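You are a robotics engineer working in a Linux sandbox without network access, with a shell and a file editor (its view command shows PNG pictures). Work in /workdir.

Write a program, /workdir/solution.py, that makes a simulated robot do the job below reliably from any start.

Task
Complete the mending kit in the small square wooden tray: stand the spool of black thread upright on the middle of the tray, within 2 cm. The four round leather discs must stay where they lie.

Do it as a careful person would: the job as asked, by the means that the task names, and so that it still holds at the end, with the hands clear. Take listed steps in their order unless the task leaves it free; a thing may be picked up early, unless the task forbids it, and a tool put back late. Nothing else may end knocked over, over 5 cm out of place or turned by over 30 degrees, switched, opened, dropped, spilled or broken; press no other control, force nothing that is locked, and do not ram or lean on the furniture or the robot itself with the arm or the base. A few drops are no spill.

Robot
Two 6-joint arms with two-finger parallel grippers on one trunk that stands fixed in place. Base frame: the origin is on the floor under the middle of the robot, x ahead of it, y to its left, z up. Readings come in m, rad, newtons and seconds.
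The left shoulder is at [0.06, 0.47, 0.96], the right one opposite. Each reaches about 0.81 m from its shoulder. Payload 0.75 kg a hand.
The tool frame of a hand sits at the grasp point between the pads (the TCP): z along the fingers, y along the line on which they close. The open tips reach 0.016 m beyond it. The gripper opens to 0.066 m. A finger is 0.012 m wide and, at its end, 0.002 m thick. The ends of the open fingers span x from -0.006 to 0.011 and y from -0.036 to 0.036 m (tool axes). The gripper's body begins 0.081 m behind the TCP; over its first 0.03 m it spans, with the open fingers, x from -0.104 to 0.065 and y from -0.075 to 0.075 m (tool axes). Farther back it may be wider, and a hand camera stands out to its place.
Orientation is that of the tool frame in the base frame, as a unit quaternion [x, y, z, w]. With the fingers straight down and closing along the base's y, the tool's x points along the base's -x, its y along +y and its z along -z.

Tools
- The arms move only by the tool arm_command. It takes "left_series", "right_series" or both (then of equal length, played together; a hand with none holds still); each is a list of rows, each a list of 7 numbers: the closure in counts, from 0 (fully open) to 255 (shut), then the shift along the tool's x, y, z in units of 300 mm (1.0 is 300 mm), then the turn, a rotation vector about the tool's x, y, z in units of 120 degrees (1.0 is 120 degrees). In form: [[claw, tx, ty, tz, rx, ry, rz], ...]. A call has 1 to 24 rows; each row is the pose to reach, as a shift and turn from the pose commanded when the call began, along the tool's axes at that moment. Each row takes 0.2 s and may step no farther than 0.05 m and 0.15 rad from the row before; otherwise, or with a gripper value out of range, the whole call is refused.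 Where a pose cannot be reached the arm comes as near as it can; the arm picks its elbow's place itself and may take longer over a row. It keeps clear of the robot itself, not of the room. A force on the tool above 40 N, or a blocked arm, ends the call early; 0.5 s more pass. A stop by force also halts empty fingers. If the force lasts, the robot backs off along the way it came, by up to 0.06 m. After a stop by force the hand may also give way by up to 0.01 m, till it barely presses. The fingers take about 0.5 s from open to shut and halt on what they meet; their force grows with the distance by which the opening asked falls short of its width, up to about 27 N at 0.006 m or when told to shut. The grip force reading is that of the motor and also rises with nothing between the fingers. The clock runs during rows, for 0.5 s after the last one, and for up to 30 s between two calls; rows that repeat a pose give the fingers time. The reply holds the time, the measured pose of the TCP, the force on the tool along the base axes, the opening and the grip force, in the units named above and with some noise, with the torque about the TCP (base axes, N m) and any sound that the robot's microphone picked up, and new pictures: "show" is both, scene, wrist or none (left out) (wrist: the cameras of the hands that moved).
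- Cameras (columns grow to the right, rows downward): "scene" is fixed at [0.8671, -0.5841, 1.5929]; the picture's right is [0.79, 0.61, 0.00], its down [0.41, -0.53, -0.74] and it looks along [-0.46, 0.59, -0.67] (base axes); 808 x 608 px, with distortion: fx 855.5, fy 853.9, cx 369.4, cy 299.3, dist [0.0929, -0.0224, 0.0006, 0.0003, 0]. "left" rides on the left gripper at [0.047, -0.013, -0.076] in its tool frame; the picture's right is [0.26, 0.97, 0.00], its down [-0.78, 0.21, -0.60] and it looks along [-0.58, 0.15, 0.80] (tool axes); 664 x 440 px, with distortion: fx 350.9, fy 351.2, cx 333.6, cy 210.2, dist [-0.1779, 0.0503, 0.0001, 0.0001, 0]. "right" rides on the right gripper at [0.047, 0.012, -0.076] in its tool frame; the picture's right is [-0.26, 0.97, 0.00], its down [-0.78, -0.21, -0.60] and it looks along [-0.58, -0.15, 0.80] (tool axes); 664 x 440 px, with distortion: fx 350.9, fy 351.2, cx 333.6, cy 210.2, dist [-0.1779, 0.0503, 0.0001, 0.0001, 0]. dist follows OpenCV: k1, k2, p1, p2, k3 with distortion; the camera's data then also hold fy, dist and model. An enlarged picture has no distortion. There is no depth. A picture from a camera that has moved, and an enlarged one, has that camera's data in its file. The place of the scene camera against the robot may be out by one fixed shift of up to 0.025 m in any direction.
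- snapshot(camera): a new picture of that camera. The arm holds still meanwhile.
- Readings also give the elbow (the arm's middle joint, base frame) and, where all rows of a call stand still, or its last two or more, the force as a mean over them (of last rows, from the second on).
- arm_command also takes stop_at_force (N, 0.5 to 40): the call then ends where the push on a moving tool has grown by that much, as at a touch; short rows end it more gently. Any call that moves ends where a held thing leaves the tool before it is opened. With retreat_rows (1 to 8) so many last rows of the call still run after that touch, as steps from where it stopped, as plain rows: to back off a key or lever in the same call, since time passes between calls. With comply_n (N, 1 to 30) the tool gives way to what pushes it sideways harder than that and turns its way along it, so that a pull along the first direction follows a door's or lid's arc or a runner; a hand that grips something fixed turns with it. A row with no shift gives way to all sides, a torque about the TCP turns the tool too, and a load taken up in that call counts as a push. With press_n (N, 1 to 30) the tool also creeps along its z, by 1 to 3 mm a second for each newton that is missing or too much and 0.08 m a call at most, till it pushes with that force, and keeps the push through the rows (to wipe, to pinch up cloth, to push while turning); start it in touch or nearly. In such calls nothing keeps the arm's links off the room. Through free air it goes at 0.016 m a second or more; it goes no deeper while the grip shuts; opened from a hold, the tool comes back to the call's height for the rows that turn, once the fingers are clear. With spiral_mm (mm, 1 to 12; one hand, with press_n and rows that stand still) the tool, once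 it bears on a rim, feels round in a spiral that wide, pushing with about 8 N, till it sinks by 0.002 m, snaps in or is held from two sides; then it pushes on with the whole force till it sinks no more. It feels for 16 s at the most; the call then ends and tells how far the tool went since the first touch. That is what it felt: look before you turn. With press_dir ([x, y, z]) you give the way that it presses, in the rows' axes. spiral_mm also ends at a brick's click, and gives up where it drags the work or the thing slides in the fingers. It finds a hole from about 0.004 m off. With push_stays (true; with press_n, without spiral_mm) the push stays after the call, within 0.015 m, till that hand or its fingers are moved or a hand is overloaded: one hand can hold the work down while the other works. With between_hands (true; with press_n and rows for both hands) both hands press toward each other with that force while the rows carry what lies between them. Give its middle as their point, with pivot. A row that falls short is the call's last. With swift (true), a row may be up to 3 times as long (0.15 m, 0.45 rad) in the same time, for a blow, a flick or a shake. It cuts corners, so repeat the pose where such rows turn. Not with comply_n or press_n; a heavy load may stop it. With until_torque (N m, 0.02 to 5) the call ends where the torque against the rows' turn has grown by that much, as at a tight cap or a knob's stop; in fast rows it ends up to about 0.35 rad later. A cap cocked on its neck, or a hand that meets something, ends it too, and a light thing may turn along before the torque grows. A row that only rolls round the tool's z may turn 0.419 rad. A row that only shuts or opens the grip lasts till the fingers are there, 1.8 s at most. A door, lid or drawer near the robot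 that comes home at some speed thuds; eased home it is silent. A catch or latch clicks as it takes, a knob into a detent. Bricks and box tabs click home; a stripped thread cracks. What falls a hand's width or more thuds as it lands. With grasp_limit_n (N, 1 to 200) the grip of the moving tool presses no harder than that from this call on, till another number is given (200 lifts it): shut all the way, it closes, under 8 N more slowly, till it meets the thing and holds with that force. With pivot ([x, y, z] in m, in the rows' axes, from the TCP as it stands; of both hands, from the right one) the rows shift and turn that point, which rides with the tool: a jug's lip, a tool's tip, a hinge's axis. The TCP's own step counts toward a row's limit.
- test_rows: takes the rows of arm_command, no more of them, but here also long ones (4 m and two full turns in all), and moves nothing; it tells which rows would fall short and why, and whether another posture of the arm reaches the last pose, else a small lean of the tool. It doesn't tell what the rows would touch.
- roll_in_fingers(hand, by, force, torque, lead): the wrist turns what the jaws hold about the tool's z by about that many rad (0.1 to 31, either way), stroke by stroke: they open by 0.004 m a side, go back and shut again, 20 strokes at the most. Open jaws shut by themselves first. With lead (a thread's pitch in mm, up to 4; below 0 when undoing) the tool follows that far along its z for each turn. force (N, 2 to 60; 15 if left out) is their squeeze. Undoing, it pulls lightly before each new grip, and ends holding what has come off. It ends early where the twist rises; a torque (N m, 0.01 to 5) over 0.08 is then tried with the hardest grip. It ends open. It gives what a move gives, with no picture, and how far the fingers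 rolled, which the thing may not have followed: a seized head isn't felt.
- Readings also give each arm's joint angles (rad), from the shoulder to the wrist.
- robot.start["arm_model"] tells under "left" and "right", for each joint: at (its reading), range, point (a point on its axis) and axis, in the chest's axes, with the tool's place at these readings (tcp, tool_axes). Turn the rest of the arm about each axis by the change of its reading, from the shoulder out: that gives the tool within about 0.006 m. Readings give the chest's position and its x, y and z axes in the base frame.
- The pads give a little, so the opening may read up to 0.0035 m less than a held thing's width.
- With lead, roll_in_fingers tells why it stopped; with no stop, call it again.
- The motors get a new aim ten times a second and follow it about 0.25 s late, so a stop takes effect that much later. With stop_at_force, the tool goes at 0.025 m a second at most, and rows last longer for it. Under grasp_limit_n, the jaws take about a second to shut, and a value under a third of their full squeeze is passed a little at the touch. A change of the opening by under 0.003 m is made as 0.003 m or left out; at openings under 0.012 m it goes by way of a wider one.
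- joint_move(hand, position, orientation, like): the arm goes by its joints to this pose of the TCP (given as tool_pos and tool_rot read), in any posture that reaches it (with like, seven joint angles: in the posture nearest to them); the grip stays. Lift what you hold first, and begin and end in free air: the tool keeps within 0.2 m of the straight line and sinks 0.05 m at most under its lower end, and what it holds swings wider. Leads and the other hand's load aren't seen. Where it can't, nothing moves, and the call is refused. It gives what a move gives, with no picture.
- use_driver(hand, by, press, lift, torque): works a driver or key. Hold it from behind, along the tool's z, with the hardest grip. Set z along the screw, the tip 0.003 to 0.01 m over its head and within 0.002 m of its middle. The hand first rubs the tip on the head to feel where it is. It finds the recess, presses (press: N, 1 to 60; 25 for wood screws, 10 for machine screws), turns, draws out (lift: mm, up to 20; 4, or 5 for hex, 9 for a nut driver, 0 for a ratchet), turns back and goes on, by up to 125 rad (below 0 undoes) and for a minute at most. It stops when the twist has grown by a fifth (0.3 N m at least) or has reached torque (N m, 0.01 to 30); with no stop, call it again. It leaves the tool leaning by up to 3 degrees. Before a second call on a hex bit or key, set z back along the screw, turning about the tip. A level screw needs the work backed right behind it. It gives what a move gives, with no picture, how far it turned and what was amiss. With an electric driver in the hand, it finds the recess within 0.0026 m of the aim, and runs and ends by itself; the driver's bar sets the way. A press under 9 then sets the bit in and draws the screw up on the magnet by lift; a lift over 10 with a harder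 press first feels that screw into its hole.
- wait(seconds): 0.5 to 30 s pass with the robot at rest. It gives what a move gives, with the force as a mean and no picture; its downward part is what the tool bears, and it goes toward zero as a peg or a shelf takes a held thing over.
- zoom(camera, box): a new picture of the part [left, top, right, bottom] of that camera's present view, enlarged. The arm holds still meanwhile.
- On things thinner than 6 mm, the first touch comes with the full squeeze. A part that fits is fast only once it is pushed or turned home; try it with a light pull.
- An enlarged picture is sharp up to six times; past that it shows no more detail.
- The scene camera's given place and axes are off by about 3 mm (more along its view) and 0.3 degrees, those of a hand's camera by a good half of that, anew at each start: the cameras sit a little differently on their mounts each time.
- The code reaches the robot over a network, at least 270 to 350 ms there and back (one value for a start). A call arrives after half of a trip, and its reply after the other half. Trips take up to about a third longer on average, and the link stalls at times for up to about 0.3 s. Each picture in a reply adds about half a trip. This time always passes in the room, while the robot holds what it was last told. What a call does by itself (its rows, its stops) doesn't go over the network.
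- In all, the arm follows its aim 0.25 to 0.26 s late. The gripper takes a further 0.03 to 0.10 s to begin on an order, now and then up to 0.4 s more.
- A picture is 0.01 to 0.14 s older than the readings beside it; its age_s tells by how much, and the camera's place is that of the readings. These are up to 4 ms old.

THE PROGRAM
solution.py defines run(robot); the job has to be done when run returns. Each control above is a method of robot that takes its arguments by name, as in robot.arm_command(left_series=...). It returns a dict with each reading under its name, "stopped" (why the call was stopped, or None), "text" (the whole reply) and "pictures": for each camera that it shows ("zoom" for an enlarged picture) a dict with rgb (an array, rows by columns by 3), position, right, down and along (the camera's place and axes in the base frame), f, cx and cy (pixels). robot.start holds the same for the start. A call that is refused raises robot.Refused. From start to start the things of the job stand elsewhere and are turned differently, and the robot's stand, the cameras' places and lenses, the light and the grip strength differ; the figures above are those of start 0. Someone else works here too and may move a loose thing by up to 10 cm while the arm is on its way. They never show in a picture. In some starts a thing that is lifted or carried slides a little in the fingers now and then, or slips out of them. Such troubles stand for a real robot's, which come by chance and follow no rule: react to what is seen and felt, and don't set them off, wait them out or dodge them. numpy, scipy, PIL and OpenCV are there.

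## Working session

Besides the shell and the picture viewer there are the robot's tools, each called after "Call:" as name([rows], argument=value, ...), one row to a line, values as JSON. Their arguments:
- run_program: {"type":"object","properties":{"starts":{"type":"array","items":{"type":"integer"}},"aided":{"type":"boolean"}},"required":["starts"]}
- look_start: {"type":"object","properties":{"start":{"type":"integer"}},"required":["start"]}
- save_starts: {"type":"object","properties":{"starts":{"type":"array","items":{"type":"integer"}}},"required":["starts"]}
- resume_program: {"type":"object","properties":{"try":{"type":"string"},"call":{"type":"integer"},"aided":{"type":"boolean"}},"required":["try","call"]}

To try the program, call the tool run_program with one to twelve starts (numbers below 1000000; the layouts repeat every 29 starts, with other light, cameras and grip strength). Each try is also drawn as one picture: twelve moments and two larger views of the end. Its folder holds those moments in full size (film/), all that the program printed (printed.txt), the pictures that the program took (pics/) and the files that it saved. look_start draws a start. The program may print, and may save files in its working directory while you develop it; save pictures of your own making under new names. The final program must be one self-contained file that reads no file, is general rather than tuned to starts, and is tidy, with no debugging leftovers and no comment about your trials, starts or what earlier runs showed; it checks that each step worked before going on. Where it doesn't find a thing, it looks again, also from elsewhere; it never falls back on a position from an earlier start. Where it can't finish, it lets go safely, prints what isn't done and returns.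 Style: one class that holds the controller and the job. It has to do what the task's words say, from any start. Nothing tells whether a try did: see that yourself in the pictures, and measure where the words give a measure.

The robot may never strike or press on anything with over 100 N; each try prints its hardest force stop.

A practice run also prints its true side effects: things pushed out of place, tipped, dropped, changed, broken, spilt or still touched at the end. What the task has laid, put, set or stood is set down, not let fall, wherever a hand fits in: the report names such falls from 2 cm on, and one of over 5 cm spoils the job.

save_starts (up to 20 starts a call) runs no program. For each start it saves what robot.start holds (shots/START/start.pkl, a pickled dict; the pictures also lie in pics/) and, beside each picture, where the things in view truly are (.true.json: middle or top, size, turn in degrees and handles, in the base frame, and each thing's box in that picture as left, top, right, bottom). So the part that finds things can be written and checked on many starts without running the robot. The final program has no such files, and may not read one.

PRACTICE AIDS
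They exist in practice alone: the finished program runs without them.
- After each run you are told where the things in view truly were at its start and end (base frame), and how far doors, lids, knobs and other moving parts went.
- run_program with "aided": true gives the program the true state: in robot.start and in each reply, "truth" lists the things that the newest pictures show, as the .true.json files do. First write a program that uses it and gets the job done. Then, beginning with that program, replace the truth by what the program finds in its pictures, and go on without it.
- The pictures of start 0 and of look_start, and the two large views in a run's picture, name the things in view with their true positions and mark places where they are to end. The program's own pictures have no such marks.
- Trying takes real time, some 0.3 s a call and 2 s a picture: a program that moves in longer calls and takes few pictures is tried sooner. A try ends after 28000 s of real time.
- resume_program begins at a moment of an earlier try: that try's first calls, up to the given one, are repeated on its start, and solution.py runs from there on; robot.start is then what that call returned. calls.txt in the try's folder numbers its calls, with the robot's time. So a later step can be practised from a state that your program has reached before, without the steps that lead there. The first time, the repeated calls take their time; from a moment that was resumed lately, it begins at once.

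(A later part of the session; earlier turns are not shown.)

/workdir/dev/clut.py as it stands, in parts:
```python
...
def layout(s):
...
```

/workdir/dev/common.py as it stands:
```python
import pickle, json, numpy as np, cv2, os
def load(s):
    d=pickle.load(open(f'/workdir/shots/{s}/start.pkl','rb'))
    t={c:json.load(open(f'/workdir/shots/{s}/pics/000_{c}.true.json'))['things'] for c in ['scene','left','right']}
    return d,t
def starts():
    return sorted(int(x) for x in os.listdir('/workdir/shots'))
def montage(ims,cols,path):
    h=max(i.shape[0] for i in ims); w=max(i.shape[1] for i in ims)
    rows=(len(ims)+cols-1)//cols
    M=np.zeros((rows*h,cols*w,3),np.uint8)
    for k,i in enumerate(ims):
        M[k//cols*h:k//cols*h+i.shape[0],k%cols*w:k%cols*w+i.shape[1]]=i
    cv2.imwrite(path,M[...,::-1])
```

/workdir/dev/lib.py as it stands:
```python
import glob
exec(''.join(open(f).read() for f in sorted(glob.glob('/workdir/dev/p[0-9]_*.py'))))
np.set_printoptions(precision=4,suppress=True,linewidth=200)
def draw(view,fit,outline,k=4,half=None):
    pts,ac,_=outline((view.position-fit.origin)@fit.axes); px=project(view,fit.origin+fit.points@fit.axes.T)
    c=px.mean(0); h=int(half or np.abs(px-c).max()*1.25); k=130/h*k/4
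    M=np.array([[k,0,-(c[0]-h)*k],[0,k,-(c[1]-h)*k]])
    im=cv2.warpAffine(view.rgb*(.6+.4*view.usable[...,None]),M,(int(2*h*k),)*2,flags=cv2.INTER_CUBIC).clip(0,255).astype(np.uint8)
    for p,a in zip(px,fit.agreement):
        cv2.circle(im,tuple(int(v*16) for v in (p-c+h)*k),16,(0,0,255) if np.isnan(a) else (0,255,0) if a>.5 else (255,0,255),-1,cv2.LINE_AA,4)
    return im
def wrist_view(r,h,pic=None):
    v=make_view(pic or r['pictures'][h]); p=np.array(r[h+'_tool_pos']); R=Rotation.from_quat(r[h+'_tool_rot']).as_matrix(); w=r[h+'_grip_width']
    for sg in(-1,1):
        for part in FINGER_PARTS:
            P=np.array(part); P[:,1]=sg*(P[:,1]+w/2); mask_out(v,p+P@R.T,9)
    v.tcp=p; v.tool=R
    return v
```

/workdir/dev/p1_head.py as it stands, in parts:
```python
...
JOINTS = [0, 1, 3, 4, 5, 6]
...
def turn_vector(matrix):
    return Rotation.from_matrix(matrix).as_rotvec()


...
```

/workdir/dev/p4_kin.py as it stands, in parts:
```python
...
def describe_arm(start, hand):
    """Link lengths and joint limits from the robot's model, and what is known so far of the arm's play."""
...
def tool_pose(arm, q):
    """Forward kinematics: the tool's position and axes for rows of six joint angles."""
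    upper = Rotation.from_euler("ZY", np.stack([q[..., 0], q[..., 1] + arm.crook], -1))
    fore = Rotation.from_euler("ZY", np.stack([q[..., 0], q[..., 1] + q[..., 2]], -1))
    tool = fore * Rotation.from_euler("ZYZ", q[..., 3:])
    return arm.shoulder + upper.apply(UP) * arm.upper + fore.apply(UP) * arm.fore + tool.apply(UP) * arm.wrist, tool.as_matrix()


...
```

View /workdir/dev/m.png

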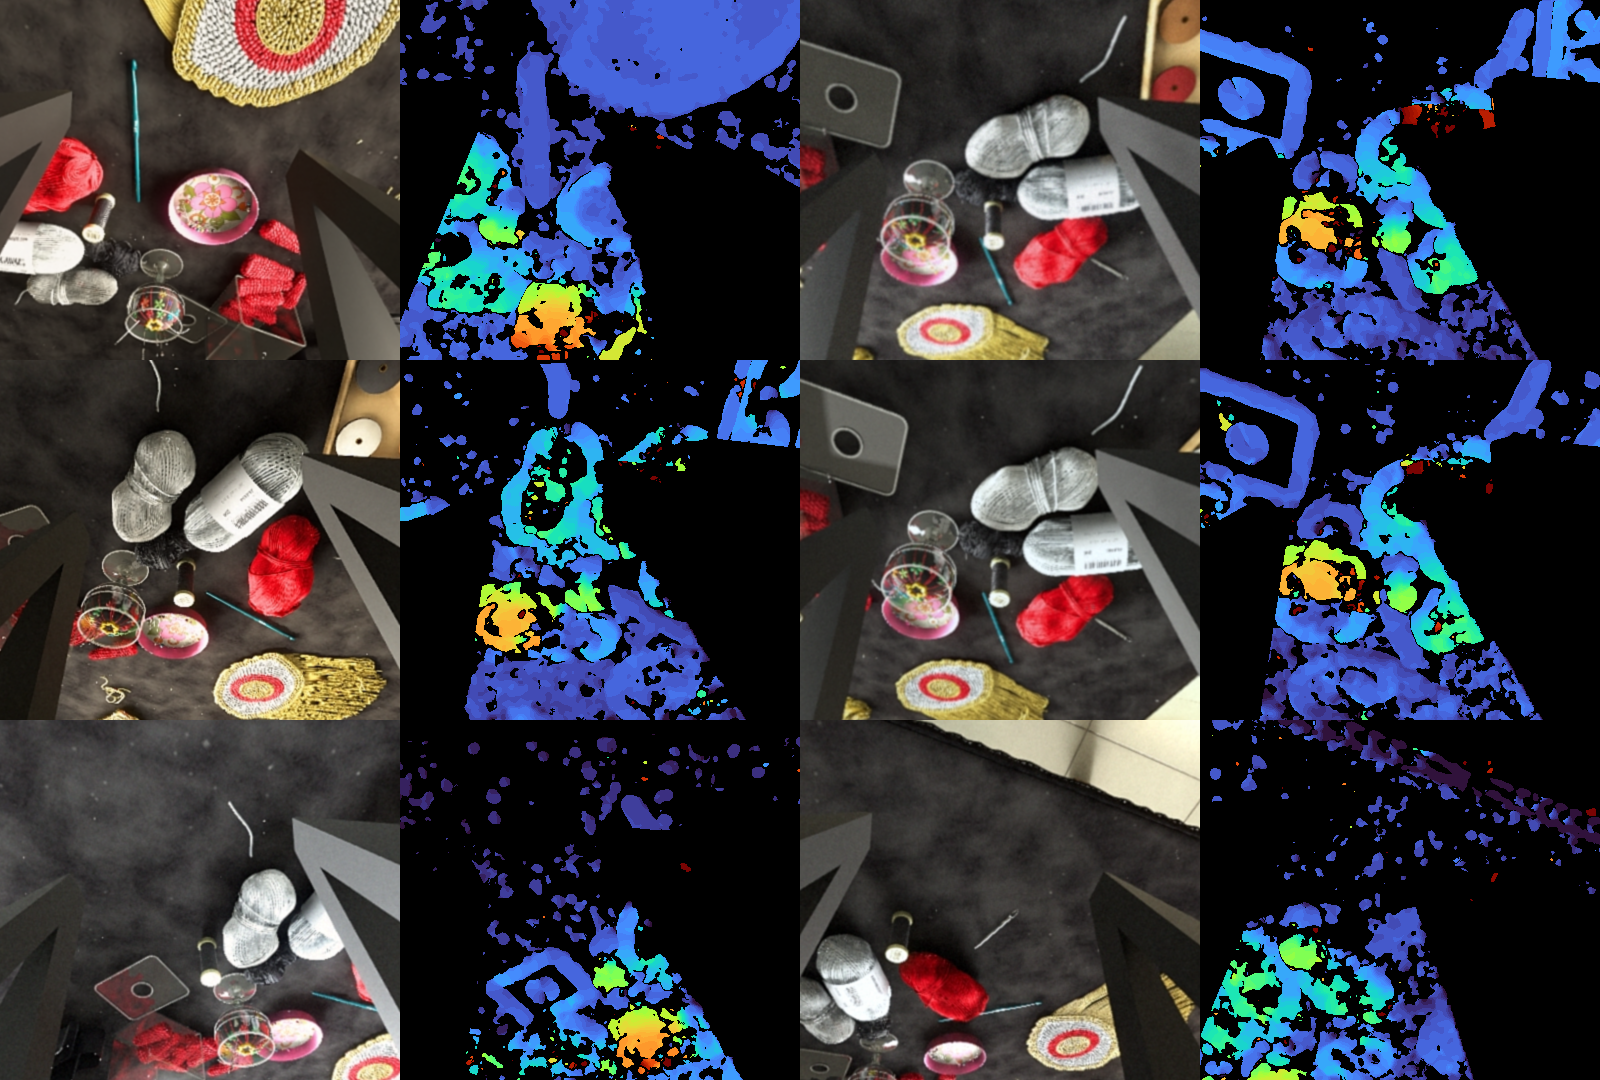

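```bash
cd /workdir/dev; cat > t_tall.py <<'E'
from clut import *
from lib import *
A={}
for s in starts():
    R,t,sp,tr,P=layout(s)
    if R is None: continue
    d,T=load(s)
    for x in T['scene']+T['left']+T['right']:
        if 'centre' in x:
            top=x.get('top_z',x.get('foot_top_z',[0,0])[1]); A.setdefault(x['name'],[]).append((*(R.T@(np.array(x['centre'][:2])-t)),top,*(x.get('size',[0,0])[:2])))
for n,v in A.items(): v=np.array(v); print(n.ljust(24),len(v),np.median(v,0).round(3),v[:,:2].std(0).round(3))
head=np.median([v for n,v in A.items() if 'head' in n][0],0)[:2]
for s in range(29):
    R,t,sp,tr,P=layout(s)
    if R is None: print(s); continue
    print(s,'head',(R@head+t).round(2),'sp',sp.round(2),'tr',tr.round(2),'glass',(R@[.65,-.15]+t).round(2))
L=pickle.load(open('../runs/007_start12/log.pkl','rb'))
for h in('left','right'):
    arm=describe_arm(L[0][2],h); e=[]
    for n,k,r in L:
        if h+'_tool_pos' in r:
            p,R=tool_pose(arm,np.array(r[h+'_joint angles'])[JOINTS]*arm.signs); e.append(np.r_[(p-r[h+'_tool_pos'])*1000,np.degrees(turn_vector(R@Rotation.from_quat(r[h+'_tool_rot']).as_matrix().T))])
    print(h,np.mean(e,0).round(2),np.std(e,0).round(2),arm.low,arm.high,arm.upper,arm.fore,arm.wrist,arm.crook)
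print(L[4][2]['text'])
E
python t_tall.py
```

```text
thread spool             120 [ 0.605 -0.057  0.806  0.02   0.02 ] [0.036 0.056]
leather disc             444 [ 0.356 -0.034  0.758  0.036  0.036] [0.055 0.063]
wooden tray              114 [ 0.35  -0.049  0.762  0.105  0.105] [0.048 0.056]
wool needle              75 [0.533 0.088 0.753 0.072 0.005] [0. 0.]
banded yarn skein        96 [ 0.507 -0.076  0.801  0.     0.   ] [0. 0.]
yarn skein               72 [0.574 0.005 0.795 0.    0.   ] [0. 0.]
fringed eye patch        21 [0.796 0.164 0.752 0.    0.   ] [0. 0.]
crochet hook             21 [0.666 0.021 0.754 0.148 0.006] [0. 0.]
yarn end                 87 [ 0.445 -0.18   0.751  0.     0.   ] [0. 0.]
part-used yarn skein     81 [ 0.536 -0.152  0.79   0.     0.   ] [0. 0.]
yarn tangle              36 [ 0.6   -0.122  0.774  0.     0.   ] [0. 0.]
fringe trim              9 [1.06  0.061 0.792 0.    0.   ] [0. 0.]
crochet hood             6 [ 1.084 -0.072  0.766  0.     0.   ] [0. 0.]
sewing needle            111 [ 0.624 -0.15   0.856  0.029  0.008] [0.006 0.008]
steel pin                93 [ 0.652 -0.165  0.862  0.004  0.012] [0.003 0.002]
thread end               33 [ 0.66  -0.152  0.84   0.     0.   ] [0. 0.]
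satin band               24 [ 0.773 -0.388  0.789  0.     0.   ] [0.004 0.017]
pincushion               24 [ 0.65  -0.151  0.836  0.05   0.047] [0. 0.]
clear lid                12 [ 0.659 -0.266  0.755  0.096  0.08 ] [0.    0.001]
clear box                6 [ 0.746 -0.244  0.829  0.091  0.075] [0. 0.]
stem glass               15 [ 0.65  -0.151  0.839  0.062  0.062] [0. 0.]
crochet spike            9 [ 0.731 -0.246  0.77   0.     0.   ] [0.01  0.003]
count key                6 [ 1.137 -0.833  0.     0.     0.   ] [0. 0.]
masked display head      6 [ 0.939 -0.351  1.07   0.213  0.237] [0. 0.]
pin dish                 3 [ 0.727 -0.066  0.768  0.093  0.092] [0. 0.]
0 head [ 0.94 -0.35] sp [ 0.6  -0.06] tr [0.42 0.04] glass [ 0.65 -0.15]
1 head [0.95 0.48] sp [0.65 0.15] tr [ 0.67 -0.17] glass [0.75 0.19]
2 head [ 1.04 -0.32] sp [0.63 0.08] tr [ 0.46 -0.07] glass [ 0.76 -0.11]
3 head [0.95 0.48] sp [0.66 0.15] tr [ 0.65 -0.14] glass [0.75 0.19]
4 head [ 1.01 -0.42] sp [ 0.68 -0.12] tr [ 0.47 -0.09] glass [ 0.72 -0.22]
5 head [ 0.72 -0.56] sp [ 0.67 -0.13] tr [0.48 0.07] glass [ 0.65 -0.22]
6 head [0.95 0.48] sp [0.64 0.15] tr [ 0.66 -0.15] glass [0.75 0.19]
7 head [ 1.04 -0.24] sp [0.58 0.11] tr [ 0.42 -0.02] glass [ 0.76 -0.04]
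8 head [ 0.97 -0.39] sp [ 0.64 -0.11] tr [ 0.42 -0.01] glass [ 0.69 -0.19]
9 head [ 0.72 -0.56] sp [ 0.58 -0.22] tr [0.47 0.07] glass [ 0.65 -0.22]
10 head [ 1.01 -0.42] sp [ 0.68 -0.11] tr [ 0.48 -0.03] glass [ 0.72 -0.22]
11 head [ 0.97 -0.39] sp [ 0.64 -0.12] tr [0.48 0.04] glass [ 0.69 -0.19]
12 head [ 0.72 -0.56] sp [ 0.67 -0.14] tr [ 0.46 -0.01] glass [ 0.65 -0.22]
13 head [0.95 0.48] sp [0.64 0.15] tr [ 0.64 -0.09] glass [0.75 0.19]
14 head [ 0.97 -0.39] sp [ 0.65 -0.12] tr [ 0.43 -0.02] glass [ 0.69 -0.19]
15 head [ 0.72 -0.56] sp [ 0.68 -0.12] tr [0.47 0.08] glass [ 0.65 -0.22]
16 head [ 0.97 -0.39] sp [ 0.64 -0.09] tr [0.44 0.  ] glass [ 0.69 -0.19]
17 head [ 1.04 -0.24] sp [0.61 0.13] tr [0.41 0.  ] glass [ 0.76 -0.04]
18 head [0.95 0.48] sp [0.66 0.15] tr [ 0.68 -0.17] glass [0.75 0.19]
19 head [ 0.72 -0.56] sp [ 0.68 -0.14] tr [0.5  0.03] glass [ 0.65 -0.22]
20 head [ 0.97 -0.39] sp [ 0.63 -0.11] tr [0.49 0.02] glass [ 0.69 -0.19]
21 head [ 1.01 -0.42] sp [ 0.68 -0.14] tr [ 0.51 -0.02] glass [ 0.72 -0.22]
22 head [ 0.72 -0.56] sp [ 0.58 -0.22] tr [0.48 0.04] glass [ 0.65 -0.22]
23 head [ 0.72 -0.66] sp [ 0.67 -0.22] tr [ 0.48 -0.01] glass [ 0.65 -0.32]
24 head [0.95 0.48] sp [0.66 0.15] tr [ 0.68 -0.15] glass [0.75 0.19]
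25 head [ 1.01 -0.35] sp [ 0.65 -0.2 ] tr [0.47 0.03] glass [ 0.72 -0.15]
26 head [ 1.01 -0.42] sp [ 0.68 -0.13] tr [ 0.48 -0.04] glass [ 0.72 -0.22]
27 head [ 0.72 -0.56] sp [ 0.67 -0.11] tr [0.48 0.09] glass [ 0.65 -0.22]
28 head [ 1.01 -0.42] sp [ 0.68 -0.12] tr [ 0.45 -0.09] glass [ 0.72 -0.22]
left [ 0.09 -0.07  0.16  0.06  0.03 -0.1 ] [0.15 0.16 0.23 0.04 0.07 0.04] [-1.9  -1.    0.38 -2.4   0.2  -3.  ] [1.9    1.2217 2.4    2.4    2.1    3.    ] 0.305813178264116 0.3000411471781829 0.1997200540756987 0.19610357801524791
right [ 0.14  0.01 -0.1  -0.02  0.01  0.02] [0.25 0.27 0.47 0.07 0.05 0.05] [-1.9  -1.    0.38 -2.4   0.2  -3.  ] [1.9    1.2217 2.4    2.4    2.1    3.    ] 0.3058592650223302 0.29995698024883505 0.19981701629240686 0.19613963148509628Traceback (most recent call last):
  File "/workdir/dev/t_tall.py", line 24, in <module>
    print(L[4][2]['text'])
          ~~~~~~~^^^^^^^^
KeyError: 'text'
```

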